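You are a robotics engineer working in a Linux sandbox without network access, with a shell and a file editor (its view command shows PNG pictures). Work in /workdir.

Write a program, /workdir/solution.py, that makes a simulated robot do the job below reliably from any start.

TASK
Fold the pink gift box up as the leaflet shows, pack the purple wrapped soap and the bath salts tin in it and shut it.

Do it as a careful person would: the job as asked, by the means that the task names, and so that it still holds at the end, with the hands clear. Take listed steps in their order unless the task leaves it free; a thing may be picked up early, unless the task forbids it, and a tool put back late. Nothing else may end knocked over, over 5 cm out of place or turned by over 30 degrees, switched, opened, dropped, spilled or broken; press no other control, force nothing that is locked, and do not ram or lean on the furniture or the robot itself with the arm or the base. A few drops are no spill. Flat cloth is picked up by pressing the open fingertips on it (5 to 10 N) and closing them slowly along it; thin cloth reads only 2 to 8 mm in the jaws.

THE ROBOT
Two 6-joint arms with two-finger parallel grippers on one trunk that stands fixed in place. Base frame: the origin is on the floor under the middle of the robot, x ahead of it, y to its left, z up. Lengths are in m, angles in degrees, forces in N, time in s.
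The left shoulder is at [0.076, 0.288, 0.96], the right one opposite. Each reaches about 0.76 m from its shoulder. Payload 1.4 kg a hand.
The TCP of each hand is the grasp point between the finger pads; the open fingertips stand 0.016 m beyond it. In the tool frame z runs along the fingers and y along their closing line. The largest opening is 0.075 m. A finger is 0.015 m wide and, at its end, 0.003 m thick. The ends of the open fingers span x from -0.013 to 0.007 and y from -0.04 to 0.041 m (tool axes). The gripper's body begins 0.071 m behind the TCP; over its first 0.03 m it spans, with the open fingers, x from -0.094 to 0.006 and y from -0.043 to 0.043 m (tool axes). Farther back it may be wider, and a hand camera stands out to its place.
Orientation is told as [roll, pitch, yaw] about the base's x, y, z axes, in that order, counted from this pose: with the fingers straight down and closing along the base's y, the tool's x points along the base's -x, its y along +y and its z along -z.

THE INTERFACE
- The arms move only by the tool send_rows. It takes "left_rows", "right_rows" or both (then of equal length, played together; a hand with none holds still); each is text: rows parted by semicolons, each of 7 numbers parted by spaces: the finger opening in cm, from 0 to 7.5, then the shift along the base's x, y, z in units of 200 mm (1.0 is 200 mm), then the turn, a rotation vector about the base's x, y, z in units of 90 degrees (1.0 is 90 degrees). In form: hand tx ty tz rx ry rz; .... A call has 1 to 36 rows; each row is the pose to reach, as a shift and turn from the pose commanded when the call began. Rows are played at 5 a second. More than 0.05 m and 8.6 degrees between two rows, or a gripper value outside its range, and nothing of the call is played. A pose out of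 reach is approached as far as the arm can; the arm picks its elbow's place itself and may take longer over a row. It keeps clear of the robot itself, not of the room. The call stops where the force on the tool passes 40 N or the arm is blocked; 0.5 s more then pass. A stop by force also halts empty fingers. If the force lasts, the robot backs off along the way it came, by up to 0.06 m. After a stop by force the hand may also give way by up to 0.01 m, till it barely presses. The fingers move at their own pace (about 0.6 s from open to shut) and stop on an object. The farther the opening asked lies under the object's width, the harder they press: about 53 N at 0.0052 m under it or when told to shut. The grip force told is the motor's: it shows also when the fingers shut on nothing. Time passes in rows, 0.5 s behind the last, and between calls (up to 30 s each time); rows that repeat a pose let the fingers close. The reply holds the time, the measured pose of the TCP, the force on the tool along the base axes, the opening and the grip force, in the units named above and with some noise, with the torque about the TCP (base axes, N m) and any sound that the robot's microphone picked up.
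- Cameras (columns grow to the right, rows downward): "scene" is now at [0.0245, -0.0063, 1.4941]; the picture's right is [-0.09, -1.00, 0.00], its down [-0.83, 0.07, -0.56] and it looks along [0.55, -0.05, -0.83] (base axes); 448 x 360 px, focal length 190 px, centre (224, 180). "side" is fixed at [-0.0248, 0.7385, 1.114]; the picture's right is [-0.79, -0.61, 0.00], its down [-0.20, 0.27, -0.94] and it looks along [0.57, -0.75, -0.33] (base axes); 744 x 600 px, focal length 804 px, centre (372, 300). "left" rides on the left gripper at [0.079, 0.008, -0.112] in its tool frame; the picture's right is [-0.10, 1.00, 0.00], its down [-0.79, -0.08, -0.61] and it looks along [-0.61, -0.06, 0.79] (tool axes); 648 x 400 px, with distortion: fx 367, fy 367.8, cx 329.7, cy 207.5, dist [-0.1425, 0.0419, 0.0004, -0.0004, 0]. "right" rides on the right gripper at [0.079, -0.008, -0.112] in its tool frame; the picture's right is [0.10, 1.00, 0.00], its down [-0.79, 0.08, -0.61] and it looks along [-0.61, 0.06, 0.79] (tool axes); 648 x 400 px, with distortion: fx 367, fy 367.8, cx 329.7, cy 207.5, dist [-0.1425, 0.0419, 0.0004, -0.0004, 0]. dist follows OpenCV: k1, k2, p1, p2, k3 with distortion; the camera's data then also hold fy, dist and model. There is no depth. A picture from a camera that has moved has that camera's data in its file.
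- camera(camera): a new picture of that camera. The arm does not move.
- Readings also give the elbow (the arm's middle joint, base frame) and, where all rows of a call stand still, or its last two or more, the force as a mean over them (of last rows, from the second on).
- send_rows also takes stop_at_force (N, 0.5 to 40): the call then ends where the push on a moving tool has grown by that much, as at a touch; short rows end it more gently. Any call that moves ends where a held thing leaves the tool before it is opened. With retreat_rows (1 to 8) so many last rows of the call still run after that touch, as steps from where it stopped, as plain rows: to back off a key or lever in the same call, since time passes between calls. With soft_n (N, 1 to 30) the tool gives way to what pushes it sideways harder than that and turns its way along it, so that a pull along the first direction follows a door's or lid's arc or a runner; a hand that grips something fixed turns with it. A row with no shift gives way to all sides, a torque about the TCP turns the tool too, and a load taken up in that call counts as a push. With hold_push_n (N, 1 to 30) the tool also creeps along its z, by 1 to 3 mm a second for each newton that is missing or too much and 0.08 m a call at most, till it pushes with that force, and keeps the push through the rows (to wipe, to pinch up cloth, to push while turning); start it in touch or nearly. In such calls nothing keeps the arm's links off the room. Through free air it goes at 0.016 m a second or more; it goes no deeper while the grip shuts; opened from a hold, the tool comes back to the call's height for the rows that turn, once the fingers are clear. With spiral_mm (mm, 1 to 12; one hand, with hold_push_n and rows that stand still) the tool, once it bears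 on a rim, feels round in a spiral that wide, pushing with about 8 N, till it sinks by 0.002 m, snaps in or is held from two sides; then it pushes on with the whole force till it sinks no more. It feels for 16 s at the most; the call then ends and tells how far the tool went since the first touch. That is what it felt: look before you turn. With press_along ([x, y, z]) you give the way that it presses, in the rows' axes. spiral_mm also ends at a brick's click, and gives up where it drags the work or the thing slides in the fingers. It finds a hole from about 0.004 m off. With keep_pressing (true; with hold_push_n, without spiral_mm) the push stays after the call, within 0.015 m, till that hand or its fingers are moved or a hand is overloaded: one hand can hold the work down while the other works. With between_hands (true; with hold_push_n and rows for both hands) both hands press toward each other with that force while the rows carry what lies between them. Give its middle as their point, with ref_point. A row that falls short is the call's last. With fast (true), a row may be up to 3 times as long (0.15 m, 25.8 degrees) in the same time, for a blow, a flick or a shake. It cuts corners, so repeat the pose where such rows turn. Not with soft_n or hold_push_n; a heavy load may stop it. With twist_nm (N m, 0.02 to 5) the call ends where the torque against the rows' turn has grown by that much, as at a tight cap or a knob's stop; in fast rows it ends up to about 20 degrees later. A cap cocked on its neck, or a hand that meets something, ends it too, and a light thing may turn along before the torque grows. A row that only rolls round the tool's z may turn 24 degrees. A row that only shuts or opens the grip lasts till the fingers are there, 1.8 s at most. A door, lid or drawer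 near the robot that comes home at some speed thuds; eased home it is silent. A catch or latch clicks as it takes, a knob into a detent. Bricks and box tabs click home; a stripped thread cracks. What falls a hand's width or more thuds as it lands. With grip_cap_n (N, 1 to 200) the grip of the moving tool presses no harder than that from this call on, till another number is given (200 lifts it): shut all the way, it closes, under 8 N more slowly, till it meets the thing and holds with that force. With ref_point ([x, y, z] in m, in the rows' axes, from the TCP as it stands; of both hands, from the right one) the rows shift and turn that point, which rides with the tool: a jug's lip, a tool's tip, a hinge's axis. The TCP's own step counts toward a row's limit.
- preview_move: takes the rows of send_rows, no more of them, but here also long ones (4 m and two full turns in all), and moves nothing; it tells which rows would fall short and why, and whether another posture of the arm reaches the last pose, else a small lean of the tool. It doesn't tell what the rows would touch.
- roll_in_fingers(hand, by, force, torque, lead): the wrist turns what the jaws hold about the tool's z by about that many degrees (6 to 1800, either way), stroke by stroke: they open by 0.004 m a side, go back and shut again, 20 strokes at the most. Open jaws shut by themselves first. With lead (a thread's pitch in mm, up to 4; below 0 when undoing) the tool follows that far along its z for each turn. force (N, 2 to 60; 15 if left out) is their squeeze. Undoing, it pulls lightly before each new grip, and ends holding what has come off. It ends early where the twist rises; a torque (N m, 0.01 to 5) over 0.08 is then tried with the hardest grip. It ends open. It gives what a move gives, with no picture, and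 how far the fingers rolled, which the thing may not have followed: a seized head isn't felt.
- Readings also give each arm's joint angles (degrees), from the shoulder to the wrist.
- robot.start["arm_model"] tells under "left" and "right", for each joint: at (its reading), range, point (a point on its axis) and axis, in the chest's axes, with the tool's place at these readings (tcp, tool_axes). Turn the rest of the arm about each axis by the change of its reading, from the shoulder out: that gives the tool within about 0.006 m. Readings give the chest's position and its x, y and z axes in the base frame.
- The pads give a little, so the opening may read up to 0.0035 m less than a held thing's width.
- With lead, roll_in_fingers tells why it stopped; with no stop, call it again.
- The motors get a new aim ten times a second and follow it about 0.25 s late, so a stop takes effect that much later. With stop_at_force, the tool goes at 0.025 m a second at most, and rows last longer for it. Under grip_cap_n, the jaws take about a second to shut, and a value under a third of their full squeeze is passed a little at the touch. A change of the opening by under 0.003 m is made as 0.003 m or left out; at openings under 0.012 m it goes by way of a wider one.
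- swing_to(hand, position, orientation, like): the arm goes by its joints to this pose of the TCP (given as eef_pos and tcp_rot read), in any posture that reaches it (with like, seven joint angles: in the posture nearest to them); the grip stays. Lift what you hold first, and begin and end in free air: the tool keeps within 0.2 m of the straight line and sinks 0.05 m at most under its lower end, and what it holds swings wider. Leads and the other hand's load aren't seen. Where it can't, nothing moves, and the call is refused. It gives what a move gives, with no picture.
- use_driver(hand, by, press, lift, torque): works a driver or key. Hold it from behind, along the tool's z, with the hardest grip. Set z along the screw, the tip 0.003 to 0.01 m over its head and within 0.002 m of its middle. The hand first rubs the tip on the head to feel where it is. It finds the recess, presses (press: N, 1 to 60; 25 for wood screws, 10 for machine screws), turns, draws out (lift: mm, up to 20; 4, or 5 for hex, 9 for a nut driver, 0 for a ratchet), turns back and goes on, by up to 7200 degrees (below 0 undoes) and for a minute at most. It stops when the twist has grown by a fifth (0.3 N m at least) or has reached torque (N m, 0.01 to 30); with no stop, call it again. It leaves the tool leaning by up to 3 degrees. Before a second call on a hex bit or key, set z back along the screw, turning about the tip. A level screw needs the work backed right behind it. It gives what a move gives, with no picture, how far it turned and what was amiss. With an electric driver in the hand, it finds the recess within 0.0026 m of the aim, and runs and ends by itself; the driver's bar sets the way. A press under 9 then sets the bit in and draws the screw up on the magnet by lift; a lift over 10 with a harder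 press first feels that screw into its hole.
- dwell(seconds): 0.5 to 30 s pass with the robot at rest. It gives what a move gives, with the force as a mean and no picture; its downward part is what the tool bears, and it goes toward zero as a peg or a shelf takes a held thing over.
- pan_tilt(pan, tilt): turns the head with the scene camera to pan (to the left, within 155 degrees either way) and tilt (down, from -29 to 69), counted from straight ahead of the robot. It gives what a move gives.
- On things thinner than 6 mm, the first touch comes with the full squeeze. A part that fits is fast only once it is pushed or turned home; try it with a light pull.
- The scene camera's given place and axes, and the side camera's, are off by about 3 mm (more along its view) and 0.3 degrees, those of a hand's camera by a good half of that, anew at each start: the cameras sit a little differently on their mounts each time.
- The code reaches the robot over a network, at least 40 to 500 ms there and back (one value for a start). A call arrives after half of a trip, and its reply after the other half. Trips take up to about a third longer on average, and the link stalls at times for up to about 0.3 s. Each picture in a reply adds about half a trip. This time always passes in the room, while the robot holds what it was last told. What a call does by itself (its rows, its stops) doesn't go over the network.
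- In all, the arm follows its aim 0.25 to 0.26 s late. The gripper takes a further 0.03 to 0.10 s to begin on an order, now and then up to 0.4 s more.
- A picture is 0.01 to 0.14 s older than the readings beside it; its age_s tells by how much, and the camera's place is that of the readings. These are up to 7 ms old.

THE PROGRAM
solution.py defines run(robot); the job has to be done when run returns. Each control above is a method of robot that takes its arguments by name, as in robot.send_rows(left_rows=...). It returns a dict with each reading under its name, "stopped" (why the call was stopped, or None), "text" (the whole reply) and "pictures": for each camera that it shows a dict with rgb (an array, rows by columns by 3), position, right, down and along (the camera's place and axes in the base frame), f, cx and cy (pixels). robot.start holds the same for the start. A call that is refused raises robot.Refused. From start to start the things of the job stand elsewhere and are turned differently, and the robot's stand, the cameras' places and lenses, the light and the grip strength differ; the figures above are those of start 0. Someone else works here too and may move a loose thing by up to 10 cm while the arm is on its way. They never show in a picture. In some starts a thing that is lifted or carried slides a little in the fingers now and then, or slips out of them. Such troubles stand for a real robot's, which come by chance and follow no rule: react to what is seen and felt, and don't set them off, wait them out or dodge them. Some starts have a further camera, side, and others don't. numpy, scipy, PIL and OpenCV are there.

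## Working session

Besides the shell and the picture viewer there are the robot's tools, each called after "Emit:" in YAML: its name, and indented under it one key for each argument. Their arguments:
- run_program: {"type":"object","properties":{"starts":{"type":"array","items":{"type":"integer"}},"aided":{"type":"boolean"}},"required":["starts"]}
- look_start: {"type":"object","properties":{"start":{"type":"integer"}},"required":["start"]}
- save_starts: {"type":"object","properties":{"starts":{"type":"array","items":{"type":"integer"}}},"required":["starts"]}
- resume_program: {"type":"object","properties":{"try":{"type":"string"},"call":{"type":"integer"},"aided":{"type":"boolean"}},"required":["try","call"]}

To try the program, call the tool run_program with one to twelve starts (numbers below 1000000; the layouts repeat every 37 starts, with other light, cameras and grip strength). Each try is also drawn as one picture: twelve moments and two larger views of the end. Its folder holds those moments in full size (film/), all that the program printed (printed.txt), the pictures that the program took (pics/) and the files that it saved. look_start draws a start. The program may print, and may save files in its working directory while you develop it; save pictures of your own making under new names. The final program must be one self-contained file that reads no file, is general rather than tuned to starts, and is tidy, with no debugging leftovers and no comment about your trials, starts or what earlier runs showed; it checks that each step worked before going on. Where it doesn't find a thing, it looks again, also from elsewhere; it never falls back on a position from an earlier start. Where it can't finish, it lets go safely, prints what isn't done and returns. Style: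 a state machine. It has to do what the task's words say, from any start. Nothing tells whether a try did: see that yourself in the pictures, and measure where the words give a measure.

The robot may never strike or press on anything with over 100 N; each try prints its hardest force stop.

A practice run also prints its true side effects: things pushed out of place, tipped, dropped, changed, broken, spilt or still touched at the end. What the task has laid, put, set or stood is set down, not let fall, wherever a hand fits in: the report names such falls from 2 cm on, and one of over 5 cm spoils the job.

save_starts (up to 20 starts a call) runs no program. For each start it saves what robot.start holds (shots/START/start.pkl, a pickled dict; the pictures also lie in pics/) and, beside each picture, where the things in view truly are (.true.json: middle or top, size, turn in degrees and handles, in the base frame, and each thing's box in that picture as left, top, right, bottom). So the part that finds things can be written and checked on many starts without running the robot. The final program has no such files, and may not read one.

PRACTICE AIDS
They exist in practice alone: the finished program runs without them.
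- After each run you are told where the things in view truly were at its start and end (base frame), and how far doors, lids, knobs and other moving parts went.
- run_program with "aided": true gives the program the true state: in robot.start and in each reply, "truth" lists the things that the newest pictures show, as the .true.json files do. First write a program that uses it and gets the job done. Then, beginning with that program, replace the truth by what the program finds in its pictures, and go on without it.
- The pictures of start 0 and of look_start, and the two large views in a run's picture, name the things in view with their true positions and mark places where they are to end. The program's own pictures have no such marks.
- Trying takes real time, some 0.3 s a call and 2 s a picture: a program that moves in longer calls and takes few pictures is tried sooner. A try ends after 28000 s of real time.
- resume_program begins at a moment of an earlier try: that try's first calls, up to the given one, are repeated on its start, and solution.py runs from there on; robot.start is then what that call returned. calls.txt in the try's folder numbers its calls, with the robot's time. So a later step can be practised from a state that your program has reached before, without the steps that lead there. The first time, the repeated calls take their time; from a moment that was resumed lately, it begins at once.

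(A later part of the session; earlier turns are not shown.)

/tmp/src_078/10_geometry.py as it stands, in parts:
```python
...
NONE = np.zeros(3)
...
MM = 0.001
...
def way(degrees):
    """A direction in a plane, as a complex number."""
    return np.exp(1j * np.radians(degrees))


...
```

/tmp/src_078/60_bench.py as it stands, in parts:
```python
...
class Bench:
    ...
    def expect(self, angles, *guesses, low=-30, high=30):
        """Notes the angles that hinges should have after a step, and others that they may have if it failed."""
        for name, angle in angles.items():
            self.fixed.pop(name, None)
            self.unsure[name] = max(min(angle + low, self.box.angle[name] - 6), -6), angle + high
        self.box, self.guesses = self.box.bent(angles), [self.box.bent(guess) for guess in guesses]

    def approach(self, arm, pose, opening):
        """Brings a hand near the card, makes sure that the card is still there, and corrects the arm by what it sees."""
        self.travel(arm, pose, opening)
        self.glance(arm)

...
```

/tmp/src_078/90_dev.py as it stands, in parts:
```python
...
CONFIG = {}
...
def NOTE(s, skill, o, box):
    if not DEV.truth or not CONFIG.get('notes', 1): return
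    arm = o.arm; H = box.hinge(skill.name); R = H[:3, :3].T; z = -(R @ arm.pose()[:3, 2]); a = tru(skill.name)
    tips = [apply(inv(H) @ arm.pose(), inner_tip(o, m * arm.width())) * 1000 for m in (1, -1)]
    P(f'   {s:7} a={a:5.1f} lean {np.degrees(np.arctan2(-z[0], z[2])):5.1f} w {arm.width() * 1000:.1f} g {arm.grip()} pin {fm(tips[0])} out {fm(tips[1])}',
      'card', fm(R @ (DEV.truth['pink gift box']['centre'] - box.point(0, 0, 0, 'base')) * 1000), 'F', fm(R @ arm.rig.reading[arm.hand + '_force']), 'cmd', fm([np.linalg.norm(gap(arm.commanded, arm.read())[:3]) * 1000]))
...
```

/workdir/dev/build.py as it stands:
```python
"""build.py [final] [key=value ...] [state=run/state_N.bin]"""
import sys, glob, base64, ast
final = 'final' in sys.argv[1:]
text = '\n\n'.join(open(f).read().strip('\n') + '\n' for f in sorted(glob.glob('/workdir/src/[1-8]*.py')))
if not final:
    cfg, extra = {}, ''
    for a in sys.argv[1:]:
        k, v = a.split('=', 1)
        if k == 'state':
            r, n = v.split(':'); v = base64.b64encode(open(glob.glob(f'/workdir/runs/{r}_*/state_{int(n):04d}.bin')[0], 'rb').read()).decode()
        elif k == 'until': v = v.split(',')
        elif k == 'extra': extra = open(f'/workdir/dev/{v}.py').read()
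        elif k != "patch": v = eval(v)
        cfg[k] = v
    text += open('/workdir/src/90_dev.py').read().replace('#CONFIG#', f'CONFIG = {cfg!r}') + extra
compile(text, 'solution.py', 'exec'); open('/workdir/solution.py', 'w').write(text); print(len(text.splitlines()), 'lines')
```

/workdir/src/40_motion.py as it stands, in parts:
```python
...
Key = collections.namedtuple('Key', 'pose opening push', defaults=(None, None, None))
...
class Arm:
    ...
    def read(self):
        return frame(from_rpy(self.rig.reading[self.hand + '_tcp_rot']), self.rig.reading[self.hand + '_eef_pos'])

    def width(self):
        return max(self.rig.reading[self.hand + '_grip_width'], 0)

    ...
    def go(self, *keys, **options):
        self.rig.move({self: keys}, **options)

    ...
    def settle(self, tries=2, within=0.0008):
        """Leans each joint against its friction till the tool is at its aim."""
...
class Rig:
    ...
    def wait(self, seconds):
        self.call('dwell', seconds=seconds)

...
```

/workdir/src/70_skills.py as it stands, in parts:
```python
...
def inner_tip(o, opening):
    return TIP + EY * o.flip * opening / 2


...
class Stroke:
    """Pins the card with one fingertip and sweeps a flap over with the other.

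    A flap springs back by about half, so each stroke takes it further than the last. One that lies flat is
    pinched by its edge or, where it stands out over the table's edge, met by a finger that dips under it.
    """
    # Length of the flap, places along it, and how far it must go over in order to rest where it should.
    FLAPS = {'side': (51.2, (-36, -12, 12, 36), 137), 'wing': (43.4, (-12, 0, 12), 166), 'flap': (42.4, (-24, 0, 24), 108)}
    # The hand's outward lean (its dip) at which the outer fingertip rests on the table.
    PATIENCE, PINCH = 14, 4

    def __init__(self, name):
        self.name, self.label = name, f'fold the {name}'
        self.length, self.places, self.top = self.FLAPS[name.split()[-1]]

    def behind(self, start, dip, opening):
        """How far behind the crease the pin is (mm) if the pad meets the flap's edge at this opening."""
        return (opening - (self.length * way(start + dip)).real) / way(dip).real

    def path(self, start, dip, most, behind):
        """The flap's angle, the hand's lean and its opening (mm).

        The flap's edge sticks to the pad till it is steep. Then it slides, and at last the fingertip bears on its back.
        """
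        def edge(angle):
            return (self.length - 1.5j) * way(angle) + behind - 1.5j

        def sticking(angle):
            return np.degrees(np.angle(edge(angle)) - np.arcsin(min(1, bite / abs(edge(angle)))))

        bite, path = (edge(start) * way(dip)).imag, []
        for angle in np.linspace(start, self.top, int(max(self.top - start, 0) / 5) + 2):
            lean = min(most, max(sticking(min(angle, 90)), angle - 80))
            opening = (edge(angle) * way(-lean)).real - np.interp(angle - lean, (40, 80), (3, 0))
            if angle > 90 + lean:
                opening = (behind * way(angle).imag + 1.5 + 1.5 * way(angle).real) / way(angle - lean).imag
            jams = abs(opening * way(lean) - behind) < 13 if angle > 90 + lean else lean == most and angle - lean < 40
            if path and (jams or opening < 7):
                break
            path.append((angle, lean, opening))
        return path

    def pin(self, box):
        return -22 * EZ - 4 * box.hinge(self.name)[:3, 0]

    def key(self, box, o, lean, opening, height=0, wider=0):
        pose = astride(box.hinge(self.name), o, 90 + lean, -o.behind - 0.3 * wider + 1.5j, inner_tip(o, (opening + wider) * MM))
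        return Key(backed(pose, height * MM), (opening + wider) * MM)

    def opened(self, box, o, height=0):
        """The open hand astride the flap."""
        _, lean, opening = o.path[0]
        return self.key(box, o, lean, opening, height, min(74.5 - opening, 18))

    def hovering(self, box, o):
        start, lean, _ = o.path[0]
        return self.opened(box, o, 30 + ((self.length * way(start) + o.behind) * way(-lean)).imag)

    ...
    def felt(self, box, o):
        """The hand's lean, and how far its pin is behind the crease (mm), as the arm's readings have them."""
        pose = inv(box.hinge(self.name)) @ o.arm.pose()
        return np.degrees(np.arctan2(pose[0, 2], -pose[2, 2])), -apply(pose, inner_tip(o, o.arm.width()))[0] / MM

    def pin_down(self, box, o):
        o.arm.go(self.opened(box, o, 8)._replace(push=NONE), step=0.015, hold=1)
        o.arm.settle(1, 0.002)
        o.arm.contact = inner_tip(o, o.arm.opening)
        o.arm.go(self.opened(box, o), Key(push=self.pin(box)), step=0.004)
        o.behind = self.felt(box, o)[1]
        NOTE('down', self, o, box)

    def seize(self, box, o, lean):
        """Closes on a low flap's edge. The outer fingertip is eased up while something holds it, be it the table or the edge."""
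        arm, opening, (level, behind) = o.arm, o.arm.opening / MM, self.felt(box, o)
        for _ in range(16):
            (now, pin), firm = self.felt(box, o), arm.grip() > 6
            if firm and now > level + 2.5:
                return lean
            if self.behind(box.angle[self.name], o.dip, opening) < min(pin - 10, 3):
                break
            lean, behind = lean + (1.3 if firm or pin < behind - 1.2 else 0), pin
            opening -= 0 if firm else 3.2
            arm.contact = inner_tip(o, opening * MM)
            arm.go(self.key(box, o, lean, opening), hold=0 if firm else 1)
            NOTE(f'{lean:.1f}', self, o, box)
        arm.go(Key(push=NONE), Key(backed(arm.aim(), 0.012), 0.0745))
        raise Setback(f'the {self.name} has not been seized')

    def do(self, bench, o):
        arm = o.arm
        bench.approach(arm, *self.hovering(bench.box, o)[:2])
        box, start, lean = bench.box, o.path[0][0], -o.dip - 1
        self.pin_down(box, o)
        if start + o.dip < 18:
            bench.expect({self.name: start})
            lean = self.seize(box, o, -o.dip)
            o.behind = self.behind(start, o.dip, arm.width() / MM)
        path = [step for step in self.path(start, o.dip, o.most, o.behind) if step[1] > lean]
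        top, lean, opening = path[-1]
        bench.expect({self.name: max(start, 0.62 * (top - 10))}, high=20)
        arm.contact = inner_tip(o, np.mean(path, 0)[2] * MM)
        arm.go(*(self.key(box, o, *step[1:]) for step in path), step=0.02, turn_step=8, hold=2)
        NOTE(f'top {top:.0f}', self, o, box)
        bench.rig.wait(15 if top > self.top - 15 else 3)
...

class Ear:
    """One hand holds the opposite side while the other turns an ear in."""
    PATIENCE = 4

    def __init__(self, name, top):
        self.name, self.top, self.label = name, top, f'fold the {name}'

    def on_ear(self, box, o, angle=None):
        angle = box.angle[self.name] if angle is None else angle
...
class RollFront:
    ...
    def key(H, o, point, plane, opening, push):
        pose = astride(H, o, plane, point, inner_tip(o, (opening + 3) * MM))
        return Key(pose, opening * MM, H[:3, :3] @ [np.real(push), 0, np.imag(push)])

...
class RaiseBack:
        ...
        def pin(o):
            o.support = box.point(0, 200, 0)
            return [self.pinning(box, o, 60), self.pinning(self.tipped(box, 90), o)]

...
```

```bash
cd /workdir; sed -n '57,216p' runs/082_start2/out.txt | grep -v "explain\|glance\|SEEN" | cut -c1-150; sed -n '/def seize/,/def do/p' /tmp/src_078/70_skills.py
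```

```text
[95 t190 c7] == WORK fold the right side left flip=-1 tilt=0 y=12 dip=4 most=28 behind=13.20 cost=0.47
[100 t201 c7]    down    a=  0.0 lean  -3.1 w 74.0 g 0.0 pin -14,9,-1 out 60,10,-5 card 1,3,1 F -2,0,24 cmd 47
[101 t202 c7]    -4.0    a=  0.0 lean  -2.6 w 70.7 g 0.1 pin -10,10,-2 out 61,10,-5 card 1,3,1 F -2,0,20 cmd 42
[102 t204 c7]    -2.7    a=  0.0 lean  -1.8 w 67.5 g 0.0 pin -9,9,-2 out 58,10,-4 card 1,3,0 F 5,-1,22 cmd 37
[103 t205 c7]    -2.7    a=  0.0 lean  -1.1 w 64.0 g 0.0 pin -9,10,-2 out 55,10,-3 card 1,3,0 F 5,-1,23 cmd 37
[104 t206 c7]    -2.7    a=  0.0 lean  -1.3 w 60.7 g 0.0 pin -9,10,-2 out 52,10,-3 card 1,3,0 F 5,0,24 cmd 37
[105 t207 c7]    -2.7    a=  0.6 lean  -0.9 w 59.5 g 10.2 pin -9,10,-2 out 51,10,-3 card 1,3,0 F 5,0,23 cmd 36
[106 t208 c7]    -1.4    a=  1.5 lean  -0.2 w 59.5 g 9.5 pin -9,10,-2 out 51,10,-2 card 1,3,0 F 5,0,24 cmd 34
[107 t210 c7]    top 38  a=  0.0 lean  25.1 w 54.0 g 0.0 pin -11,10,-2 out 38,11,21 card 1,3,0 F 6,-1,23 cmd 65
[111 t221 c7] TRUE  427,262,722 yaw -176.0 tilt 0 
[111 t221 c8] == WORK fold the right side left flip=1 tilt=0 y=-12 dip=4 most=28 behind=13.07 cost=0.49
[116 t232 c8]    down    a=  0.0 lean  -3.0 w 74.0 g 0.0 pin -16,-11,0 out 58,-11,-4 card 1,-1,1 F -1,1,25 cmd 35
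[117 t233 c8]    -4.0    a=  0.0 lean  -2.4 w 71.0 g 0.1 pin -13,-11,-1 out 58,-11,-4 card 1,-1,1 F 0,0,24 cmd 33
[118 t234 c8]    -2.7    a=  0.0 lean  -1.5 w 67.5 g 0.0 pin -11,-11,-2 out 56,-11,-3 card 1,-1,0 F 5,-1,23 cmd 31
[119 t235 c8]    -1.4    a=  0.0 lean  -0.4 w 64.3 g 0.0 pin -11,-11,-2 out 53,-11,-2 card 1,-1,0 F 5,1,22 cmd 29
[120 t236 c8]    -1.4    a= -0.0 lean   0.2 w 61.5 g 2.6 pin -11,-11,-2 out 50,-11,-2 card 1,-1,0 F 4,2,22 cmd 29
[121 t237 c8]    -1.4    a= -0.0 lean   0.2 w 58.5 g 0.1 pin -10,-11,-2 out 48,-11,-2 card 1,-1,0 F 5,1,24 cmd 28
[122 t238 c8]    -1.4    a=  0.0 lean   0.4 w 55.0 g 0.1 pin -9,-11,-2 out 46,-11,-1 card 1,-1,0 F 4,1,23 cmd 28
[123 t239 c8]    -1.4    a=  0.0 lean   0.5 w 51.5 g 0.0 pin -9,-11,-2 out 42,-11,-1 card 1,-1,0 F 6,1,23 cmd 28
[124 t240 c8]    -1.4    a=  0.0 lean   0.4 w 48.3 g 0.0 pin -9,-11,-2 out 39,-11,-1 card 1,-1,0 F 6,2,23 cmd 27
[125 t243 c8] PRINT Setback: the right side has not been seized
[129 t250 c8] TRUE  430,262,722 yaw -176.0 tilt 0 
[129 t250 c9] == WORK fold the right side left flip=1 tilt=0 y=-12 dip=4 most=28 behind=13.10 cost=0.48
[134 t261 c9]    down    a=  0.0 lean  -3.2 w 74.5 g 0.1 pin -19,-9,0 out 56,-10,-4 card 0,2,1 F -2,-1,22 cmd 39
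[135 t262 c9]    -4.0    a=  0.0 lean  -2.4 w 71.2 g 0.1 pin -16,-10,-1 out 55,-11,-4 card 0,2,1 F 0,1,22 cmd 36
[136 t263 c9]    -2.7    a=  0.0 lean  -1.7 w 68.0 g 0.0 pin -14,-10,-2 out 54,-11,-4 card 1,2,0 F 5,1,22 cmd 32
[137 t264 c9]    -1.4    a=  2.4 lean  -0.1 w 66.0 g 5.6 pin -14,-10,-2 out 52,-10,-2 card 1,2,0 F 6,1,24 cmd 30
[138 t265 c9]    -1.4    a=  3.2 lean   0.4 w 65.8 g 23.1 pin -14,-10,-2 out 52,-10,-1 card 1,2,0 F 4,1,24 cmd 29
[139 t268 c9]    top 40  a=  8.6 lean  26.0 w 59.0 g 0.0 pin -15,-9,-1 out 38,-9,25 card -1,2,0 F 6,0,22 cmd 71
[143 t279 c9] TRUE  431,262,722 yaw -176.0 tilt 0 rs=9
[143 t279 c10] == WORK fold the right side left flip=-1 tilt=0 y=-12 dip=4 most=28 behind=14.21 cost=0.40
[148 t289 c10]    down    a=  8.6 lean  -2.6 w 73.7 g 0.0 pin -16,-15,-2 out 58,-14,-5 card 1,2,1 F -2,0,23 cmd 42
[149 t290 c10]    -4.0    a=  8.6 lean  -2.3 w 73.7 g 0.0 pin -12,-15,-3 out 61,-15,-6 card 1,2,1 F -3,1,23 cmd 42
[150 t291 c10]   stopped: stopped in row 2 (left hand): the force on the tool passed its limit at 40 N (the readings
[150 t291 c10] PRINT Setback: stopped in row 2 (left hand): the force on the tool passed its limit at 40 N (the readings are from after the stop)
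[155 t300 c10] TRUE  430,262,722 yaw -176.0 tilt 0 rs=9
[155 t300 c10] == WORK fold the right side left flip=-1 tilt=0 y=-12 dip=4 most=28 behind=14.85 cost=0.37
[159 t311 c10]    down    a=  8.6 lean  -2.7 w 74.0 g 0.0 pin -14,-15,-2 out 60,-14,-5 card 1,1,1 F -2,0,24 cmd 45
[160 t312 c10]    -4.0    a=  8.6 lean  -3.1 w 70.7 g 0.1 pin -11,-15,-1 out 59,-14,-5 card 1,1,1 F -3,1,18 cmd 38
[161 t313 c10]    -2.7    a=  8.6 lean  -1.7 w 67.5 g 0.0 pin -9,-15,-2 out 58,-14,-4 card 1,1,0 F 5,-1,20 cmd 36
[162 t314 c10]    -1.4    a=  8.6 lean  -0.6 w 64.3 g 0.1 pin -9,-15,-2 out 55,-14,-3 card 1,1,0 F 6,-1,21 cmd 34
[163 t315 c10]    -1.4    a=  8.6 lean  -0.4 w 60.7 g 0.0 pin -9,-15,-2 out 51,-14,-3 card 1,1,0 F 5,0,23 cmd 34
[164 t316 c10]    -1.4    a=  8.9 lean  -0.1 w 60.0 g 11.8 pin -10,-15,-2 out 50,-14,-2 card 1,1,0 F 5,0,22 cmd 33
[165 t319 c10]    top 47  a= 38.3 lean  25.2 w 54.5 g 6.2 pin -9,-14,-2 out 41,-14,21 card 0,1,0 F 7,0,22 cmd 67
[169 t330 c11] TRUE  431,262,722 yaw -176.0 tilt 0 rs=17
[169 t330 c11] == WORK fold the right side left flip=1 tilt=0 y=-12 dip=4 most=28 behind=16.90 cost=0.29
[173 t340 c11]    down    a= 17.1 lean  -3.0 w 73.7 g 0.0 pin -17,-11,0 out 56,-12,-4 card 0,0,1 F -1,0,25 cmd 41
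[174 t343 c11]    top 58  a= 45.5 lean  25.9 w 56.3 g 3.9 pin -10,-11,-1 out 41,-11,24 card 2,0,0 F 7,1,22 cmd 74
[177 t351 c11] TRUE  430,262,722 yaw -176.0 tilt 0 rs=23
[177 t351 c12] == WORK fold the right side left flip=-1 tilt=0 y=-12 dip=0 most=28 behind=17.88 cost=0.26
[182 t368 c12]    down    a= 22.6 lean   0.3 w 74.0 g 0.1 pin -19,-15,-2 out 55,-14,-2 card 0,2,0 F 4,0,25 cmd 39
[183 t372 c12]   stopped: stopped in row 21 (left hand): the held thing left the tool; the commanded pose is now the
[184 t374 c12]    top 118 a= 97.7 lean  25.9 w 16.5 g 0.1 pin -27,-14,-2 out -13,-14,5 card -23,2,0 F 1,0,23 cmd 70
[189 t387 c12] TRUE  453,264,722 yaw -177.0 tilt 0 rs=54
[189 t387 c12] == WORK fold the right side left flip=-1 tilt=0 y=12 dip=0 most=28 behind=33.97 cost=0.15
[194 t397 c13]    down    a= 54.1 lean   0.5 w 73.5 g 0.1 pin -35,9,-3 out 39,10,-3 card 1,0,0 F 4,-2,23 cmd 44
[195 t402 c13]    top 137 a=131.8 lean  28.0 w 25.3 g 0.6 pin -35,9,-4 out -13,10,8 card 1,0,0 F 6,0,21 cmd 74
[199 t426 c13] TRUE  454,264,722 yaw -176.0 tilt 0 rs=79
[199 t426 c18] == CARRY for fold the left side left side=right side flip=-1 tilt=0.00 y=0.00 cost=0.00 -> 375,347,721 yaw 93.2 rs=
[215 t470 c23] TRUE  371,347,722 yaw 94.0 tilt 0 rs=78
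[215 t470 c24] == WORK fold the left side left flip=1 tilt=0 y=-12 dip=4 most=36 behind=12.96 cost=0.50
[219 t480 c24]    down    a=  0.8 lean  -2.3 w 73.7 g 0.0 pin -17,-13,-2 out 56,-13,-5 card 0,0,0 F 0,0,24 cmd 41
[220 t481 c24]    -4.0    a=  0.8 lean  -2.3 w 74.0 g 0.1 pin -19,-12,-2 out 55,-12,-5 card 0,0,0 F 1,0,22 cmd 39
[221 t482 c24]    -4.0    a=  0.8 lean  -2.4 w 68.5 g 4.4 pin -17,-12,-2 out 52,-12,-5 card 1,0,0 F 3,2,22 cmd 38
[222 t483 c24]    -2.7    a=  1.2 lean  -2.0 w 66.5 g 11.9 pin -15,-12,-2 out 51,-12,-4 card 2,0,0 F 6,1,19 cmd 32
[223 t484 c24]    -1.4    a=  2.8 lean  -0.9 w 66.5 g 12.1 pin -16,-12,-2 out 51,-12,-3 card 2,0,0 F 5,-1,20 cmd 32
[224 t485 c24]    -0.1    a=  4.5 lean   0.3 w 66.5 g 11.7 pin -16,-12,-2 out 51,-12,-2 card 2,0,0 F 5,1,19 cmd 33
[225 t488 c24]    top 49  a=  0.0 lean  33.3 w 56.8 g 0.0 pin -16,-11,-1 out 31,-12,30 card 0,0,0 F 6,-1,22 cmd 64
[229 t502 c24] TRUE  371,349,722 yaw 94.0 tilt 0 rs=78
[229 t502 c25] == WORK fold the left side left flip=1 tilt=0 y=-12 dip=4 most=28 behind=13.49 cost=0.44
[233 t511 c25]    down    a=  0.0 lean  -2.3 w 74.0 g 0.1 pin -19,-14,-2 out 55,-14,-5 card 0,-2,0 F 2,3,25 cmd 41
[234 t512 c25]    -4.0    a=  0.1 lean  -2.3 w 72.0 g 4.4 pin -18,-13,-2 out 54,-14,-5 card 1,-2,0 F 3,1,22 cmd 39
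[235 t513 c25]    -4.0    a=  0.1 lean  -2.4 w 68.5 g 4.0 pin -17,-13,-2 out 51,-13,-5 card 2,-2,0 F 3,0,22 cmd 38
[236 t514 c25]    -2.7    a=  1.0 lean  -1.6 w 66.8 g 13.6 pin -16,-13,-2 out 51,-13,-4 card 2,-2,0 F 5,1,20 cmd 32
[237 t515 c25]    -1.4    a=  2.4 lean  -0.6 w 66.8 g 13.9 pin -16,-13,-2 out 51,-13,-2 card 2,-2,0 F 6,2,20 cmd 33
[238 t516 c25]    -0.1    a=  3.8 lean   0.4 w 66.8 g 13.9 pin -16,-13,-1 out 50,-13,-1 card 2,-2,0 F 5,2,19 cmd 33
[239 t519 c25]    top 44  a=  0.0 lean  25.6 w 61.5 g 0.1 pin -16,-13,-1 out 39,-13,25 card 1,-2,0 F 6,-1,22 cmd 57
[243 t531 c25] TRUE  371,349,722 yaw 94.0 tilt 0 rs=78
[243 t531 c25] == WORK fold the left side left flip=1 tilt=0 y=-12 dip=4 most=28 behind=12.92 cost=0.50
[248 t542 c25]    down    a=  0.0 lean  -2.4 w 74.0 g 0.1 pin -17,-13,-2 out 56,-13,-5 card 1,0,0 F 0,0,23 cmd 40
[249 t543 c25]    -4.0    a=  0.1 lean  -2.4 w 72.0 g 4.1 pin -17,-13,-2 out 55,-13,-5 card 2,0,0 F 2,1,24 cmd 39
[250 t544 c25]    -4.0    a=  0.1 lean  -2.5 w 68.5 g 3.7 pin -16,-13,-2 out 52,-13,-5 card 3,1,0 F 2,2,22 cmd 38
[251 t545 c25]    -2.7    a=  0.6 lean  -2.1 w 66.0 g 9.3 pin -15,-12,-2 out 51,-12,-4 card 4,1,0 F 5,3,19 cmd 32
[252 t546 c25]    -1.4    a=  2.4 lean  -0.8 w 66.0 g 9.2 pin -15,-12,-2 out 51,-12,-3 card 4,1,0 F 5,2,19 cmd 32
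[253 t547 c25]    -0.1    a=  4.0 lean   0.4 w 66.0 g 9.2 pin -15,-12,-2 out 51,-12,-1 card 4,1,0 F 5,0,20 cmd 33
[254 t549 c25]    top 39  a=  4.5 lean  26.0 w 58.0 g 0.0 pin -16,-12,-1 out 37,-12,24 card 3,1,0 F 5,-1,23 cmd 56
[260 t567 c26] TRUE  372,348,722 yaw 94.0 tilt 0 rs=78 ls=4
[260 t567 c26] == WORK fold the left side left flip=1 tilt=0 y=-12 dip=4 most=28 behind=13.64 cost=0.43
[264 t578 c26]    down    a=  4.5 lean  -2.4 w 73.7 g 0.1 pin -18,-13,-2 out 56,-13,-5 card 1,-2,0 F 1,0,25 cmd 41
[265 t579 c26]    -4.0    a=  4.5 lean  -2.4 w 73.7 g 0.0 pin -18,-13,-2 out 55,-13,-5 card 1,-2,0 F 2,1,24 cmd 40
[266 t580 c26]    -4.0    a=  4.5 lean  -2.5 w 68.5 g 3.6 pin -16,-13,-2 out 52,-13,-5 card 3,-2,0 F 2,0,22 cmd 39
[267 t581 c26]    -2.7    a=  5.1 lean  -2.1 w 65.5 g 7.5 pin -15,-12,-2 out 50,-12,-4 card 4,-2,0 F 5,1,18 cmd 32
[268 t582 c26]    -1.4    a=  6.9 lean  -0.9 w 65.5 g 6.9 pin -16,-12,-1 out 50,-12,-3 card 4,-2,0 F 5,1,19 cmd 33
[269 t583 c26]    -0.1    a=  8.6 lean   0.3 w 65.5 g 6.4 pin -16,-12,-2 out 50,-12,-1 card 4,-2,0 F 6,2,18 cmd 33
[270 t585 c26]    top 45  a= 37.0 lean  25.5 w 59.5 g 2.3 pin -15,-12,-1 out 39,-12,24 card 2,-2,0 F 6,-2,22 cmd 58
[280 t607 c33] TRUE  372,348,722 yaw 94.0 tilt 0 rs=78 ls=16
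[280 t607 c33] == WORK fold the left side left flip=1 tilt=0 y=-12 dip=4 most=36 behind=17.04 cost=0.20
[285 t620 c33]    down    a= 16.3 lean  -2.3 w 73.7 g 0.1 pin -20,-10,-2 out 54,-10,-5 card 1,0,0 F 0,1,23 cmd 40
[286 t626 c33]    top 122 a= 75.5 lean  40.1 w 23.5 g 22.4 pin -10,-11,18 out 8,-11,33 card -10,-2,0 F 5,-2,29 cmd 94
[288 t643 c33]   stopped: stopped in row 4 (left hand): the force on the tool passed its limit at 40 N (the readings
[288 t643 c33] PRINT Setback: stopped in row 4 (left hand): the force on the tool passed its limit at 40 N (the readings are from after the stop)
[295 t658 c35] TRUE  369,372,722 yaw 95.0 tilt 0 rs=77 ls=43
[295 t658 c35] == WORK fold the left side left flip=1 tilt=0 y=-12 dip=0 most=36 behind=26.56 cost=0.10
[299 t668 c35]    down    a= 42.8 lean  -0.0 w 73.7 g 0.0 pin -31,-13,-1 out 43,-13,-1 card 1,-1,0 F 3,1,23 cmd 39
[300 t673 c35]    top 137 a=124.9 lean  35.6 w 22.7 g 0.0 pin -32,-12,-1 out -13,-12,12 card 0,-1,0 F 5,-1,21 cmd 72
[304 t697 c35] TRUE  369,374,722 yaw 95.0 tilt 0 rs=77 ls=74
[304 t697 c35] == WORK fold the left side left flip=1 tilt=0 y=-12 dip=0 most=20 behind=50.03 cost=0.04
    def seize(self, box, o, push):
        """Gets a low flap's edge against the pad. The outer fingertip must stay on the table, but lightly enough to slide."""
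        arm, H, share = o.arm, box.hinge(self.name), 0.3
        _, lean, opening, behind = self.path(box, o.most)[0]
        for _ in range(4):
            arm.go(self.opened(box, o, 8)._replace(push=NONE), step=0.015, hold=1)
            arm.settle(1, 0.002)
            arm.contact = inner_tip(o, (1 - 2 * share) * opening * MM)
            arm.go(self.opened(box, o), Key(push=-14 * EZ), step=0.004)
            level = lean - np.degrees(gap(arm.pose(), arm.aim())[3:] @ H[:3, 1])
            NOTE('down', self, o, box)
            arm.go(self.key(box, o, level, opening + 3.3, behind + 3.3)._replace(push=push), hold=1)
            NOTE('near', self, o, box)
            arm.go(self.key(box, o, level, opening, behind), hold=2)
            NOTE('squeeze', self, o, box)
            if arm.grip() > 3:
                return
            beyond = apply(inv(H) @ arm.pose(), inner_tip(o, -arm.width()))[0] / MM - (opening - behind)
            share += 0.13 if beyond < 1 else -0.13
            arm.go(Key(push=NONE), self.key(box, o, level, opening, behind, 8))
        raise Setback(f'the {self.name} has not been seized')

    def do(self, bench, o):
```

```bash
cd /workdir; python3 - <<'EOF'
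import re
p='src/70_skills.py'; s=open(p).read()
a=s.index("    def path(self, start, dip, most, behind):"); b=s.index("    def pin(self, box):")
s=s[:a]+'''    def path(self, start, dip, most, behind):
        """The flap's angle, the hand's lean and its opening (mm).

        The flap's edge sticks to the pad till it is steep. Then it slides, and at last the fingertip bears on its back.
        """
        def edge(angle):
            return (self.length - 1.5j) * way(angle) + behind - 1.5j

        def sticking(angle):
            return np.degrees(np.angle(edge(angle)) - np.arcsin(min(1, bite / abs(edge(angle)))))

        bite, path = (edge(start) * way(dip)).imag, []
        for angle in np.linspace(start, self.top, int(max(self.top - start, 0) / 5) + 2):
            lean = min(most, max(sticking(min(angle, 90)), angle - 80))
            opening = (edge(angle) * way(-lean)).real
            if angle > 90 + lean:
                opening = (behind * way(angle).imag + 1.5 + 1.5 * way(angle).real) / way(angle - lean).imag
            jams = abs(opening * way(lean) - behind) < 13 if angle > 90 + lean else lean == most and angle - lean < self.STEEP
            if path and (jams or opening < 7):
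                break
            path.append((angle, lean, opening))
        return path

'''+s[b:]
s=s.replace('''    # The hand's outward lean (its dip) at which the outer fingertip rests on the table.
    PATIENCE, PINCH = 14, 4
''','''    # The hand's outward lean (its dip) at which the outer fingertip grazes the table; the slant at which an edge slides on a pad.
    PATIENCE, PINCH, STEEP = 14, 2.8, 54
''')
a=s.index("    def pin_down(self, box, o):"); b=s.index("class Ear:")
s=s[:a]+'''    def pin_down(self, box, o):
        arm = o.arm
        arm.go(self.opened(box, o, 8)._replace(push=NONE), step=0.015, hold=1)
        arm.settle(1, 0.002)
        arm.contact = inner_tip(o, arm.opening)
        arm.go(self.opened(box, o), Key(push=self.pin(box)), step=0.004)
        o.behind = self.felt(box, o)[1]
        NOTE('down', self, o, box)

    def graze(self, box, o, aim):
        """Trims the lean till the outer fingertip is on the table, yet light enough to slide. Gives the lean to ask for."""
        lean = -o.dip
        for _ in range(4):
            error = aim - self.felt(box, o)[0]
            if abs(error) < 0.6:
                break
            lean += np.clip(error, -0.9, 0.9)
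            o.arm.go(self.key(box, o, lean, o.arm.opening / MM))
            NOTE(f'{lean:.1f}', self, o, box)
        return lean

    def squeeze(self, box, o, steps, **options):
        """Moves the hand through steps of lean and opening while its pad bears on the flap's edge with a steady force."""
        keys = [self.key(box, o, lean, opening)._replace(opening=(opening - 7) * MM) for lean, opening in steps]
        o.arm.go(*keys, step=0.02, grip_cap_n=CONFIG.get('cap', 11), **options)

    def do(self, bench, o):
        arm = o.arm
        bench.approach(arm, *self.hovering(bench.box, o)[:2])
        box, start = bench.box, o.path[0][0]
        self.pin_down(box, o)
        bench.expect({self.name: start})
        path = self.path(start, o.dip, o.most, o.behind)
        arm.contact = inner_tip(o, path[0][2] * MM)
        if start + o.dip < 42:
            lean = self.graze(box, o, -1.6) if o.dip == self.PINCH else -o.dip
            self.squeeze(box, o, [(lean, path[0][2])], hold=4)
            NOTE('seize', self, o, box)
            o.behind = self.behind(start, o.dip, arm.width() / MM)
            path = self.path(start, o.dip, o.most, o.behind)
            gentle = [step[1:] for step in path[1:] if step[0] - step[1] < self.STEEP]
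            for i in range(0, len(gentle), 2):
                self.squeeze(box, o, gentle[i:i + 2], turn_step=8)
                NOTE(f'{path[1:][:i + 2][-1][0]:.0f}', self, o, box)
            path = path[len(gentle):]
        top, lean, opening = path[-1]
        bench.expect({self.name: max(start, 0.62 * (top - 10))}, high=20)
        if path[1:]:
            arm.contact = inner_tip(o, np.mean(path, 0)[2] * MM)
            arm.go(*(self.key(box, o, *step[1:]) for step in path[1:]), step=0.02, turn_step=8, hold=2, grip_cap_n=200)
        NOTE(f'top {top:.0f}', self, o, box)
        bench.rig.wait(15 if top > self.top - 15 else 3)
        back = np.linspace((lean, opening), (min(lean, 12), min(o.path[0][2] + 15, 74)), 7)[1:]
        arm.go(*(self.key(box, o, *step) for step in back), Key(push=NONE), self.key(box, o, *back[-1], 70))


'''+s[b:]
open(p,'w').write(s)
EOF
grep -l grip_cap runs/0[0-8]*/calls.txt | head -0; for r in runs/0[0-8]*/; do n=$(grep -o "grip_cap_n[^,}]*" $r/calls.txt 2>/dev/null | sort | uniq -c | tr '\n' ' ' | tr -s ' '); [ -n "$n" ] && echo $r $n; done | cut -c1-150 | head -40; head -c 600 runs/082_start2/calls.txt
python3 dev/build.py state=071:46 until=ear moves=0 time=260
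```

```text
1 1.4 s swing_to
2 2.4 s swing_to
3 3.8 s pan_tilt
4 3.9 s camera
5 8.6 s send_rows
6 8.8 s camera
7 16.0 s send_rows
8 16.1 s camera
9 24.3 s send_rows
10 25.4 s send_rows
11 25.5 s camera
12 30.7 s send_rows
13 30.8 s camera
14 38.8 s send_rows
15 38.9 s camera
16 44.5 s send_rows
17 44.6 s camera
18 49.0 s send_rows
19 49.2 s camera
20 55.2 s send_rows
21 55.4 s camera
22 55.8 s camera
23 60.9 s send_rows
24 61.0 s camera
25 65.7 s send_rows
26 65.9 s camera
27 70.1 s send_rows
28 70.3 s camera
29 76.4 s send_rows
30 76.5 s camera
31 77.9 s send_rows
32 80.6 s send_rows
33 81.7 s send_rows
2345 lines
```

Emit:
resume_program:
  try: "071"
  call: 46
  aided: true

```text
refused: try: one of 071_start2, 072_start2, 073_start2, 074_start2, 075_start2, 076_start2, 077_start2, 078_start2, 079_start2, 080_start2, 081_start2, 082_start2
```

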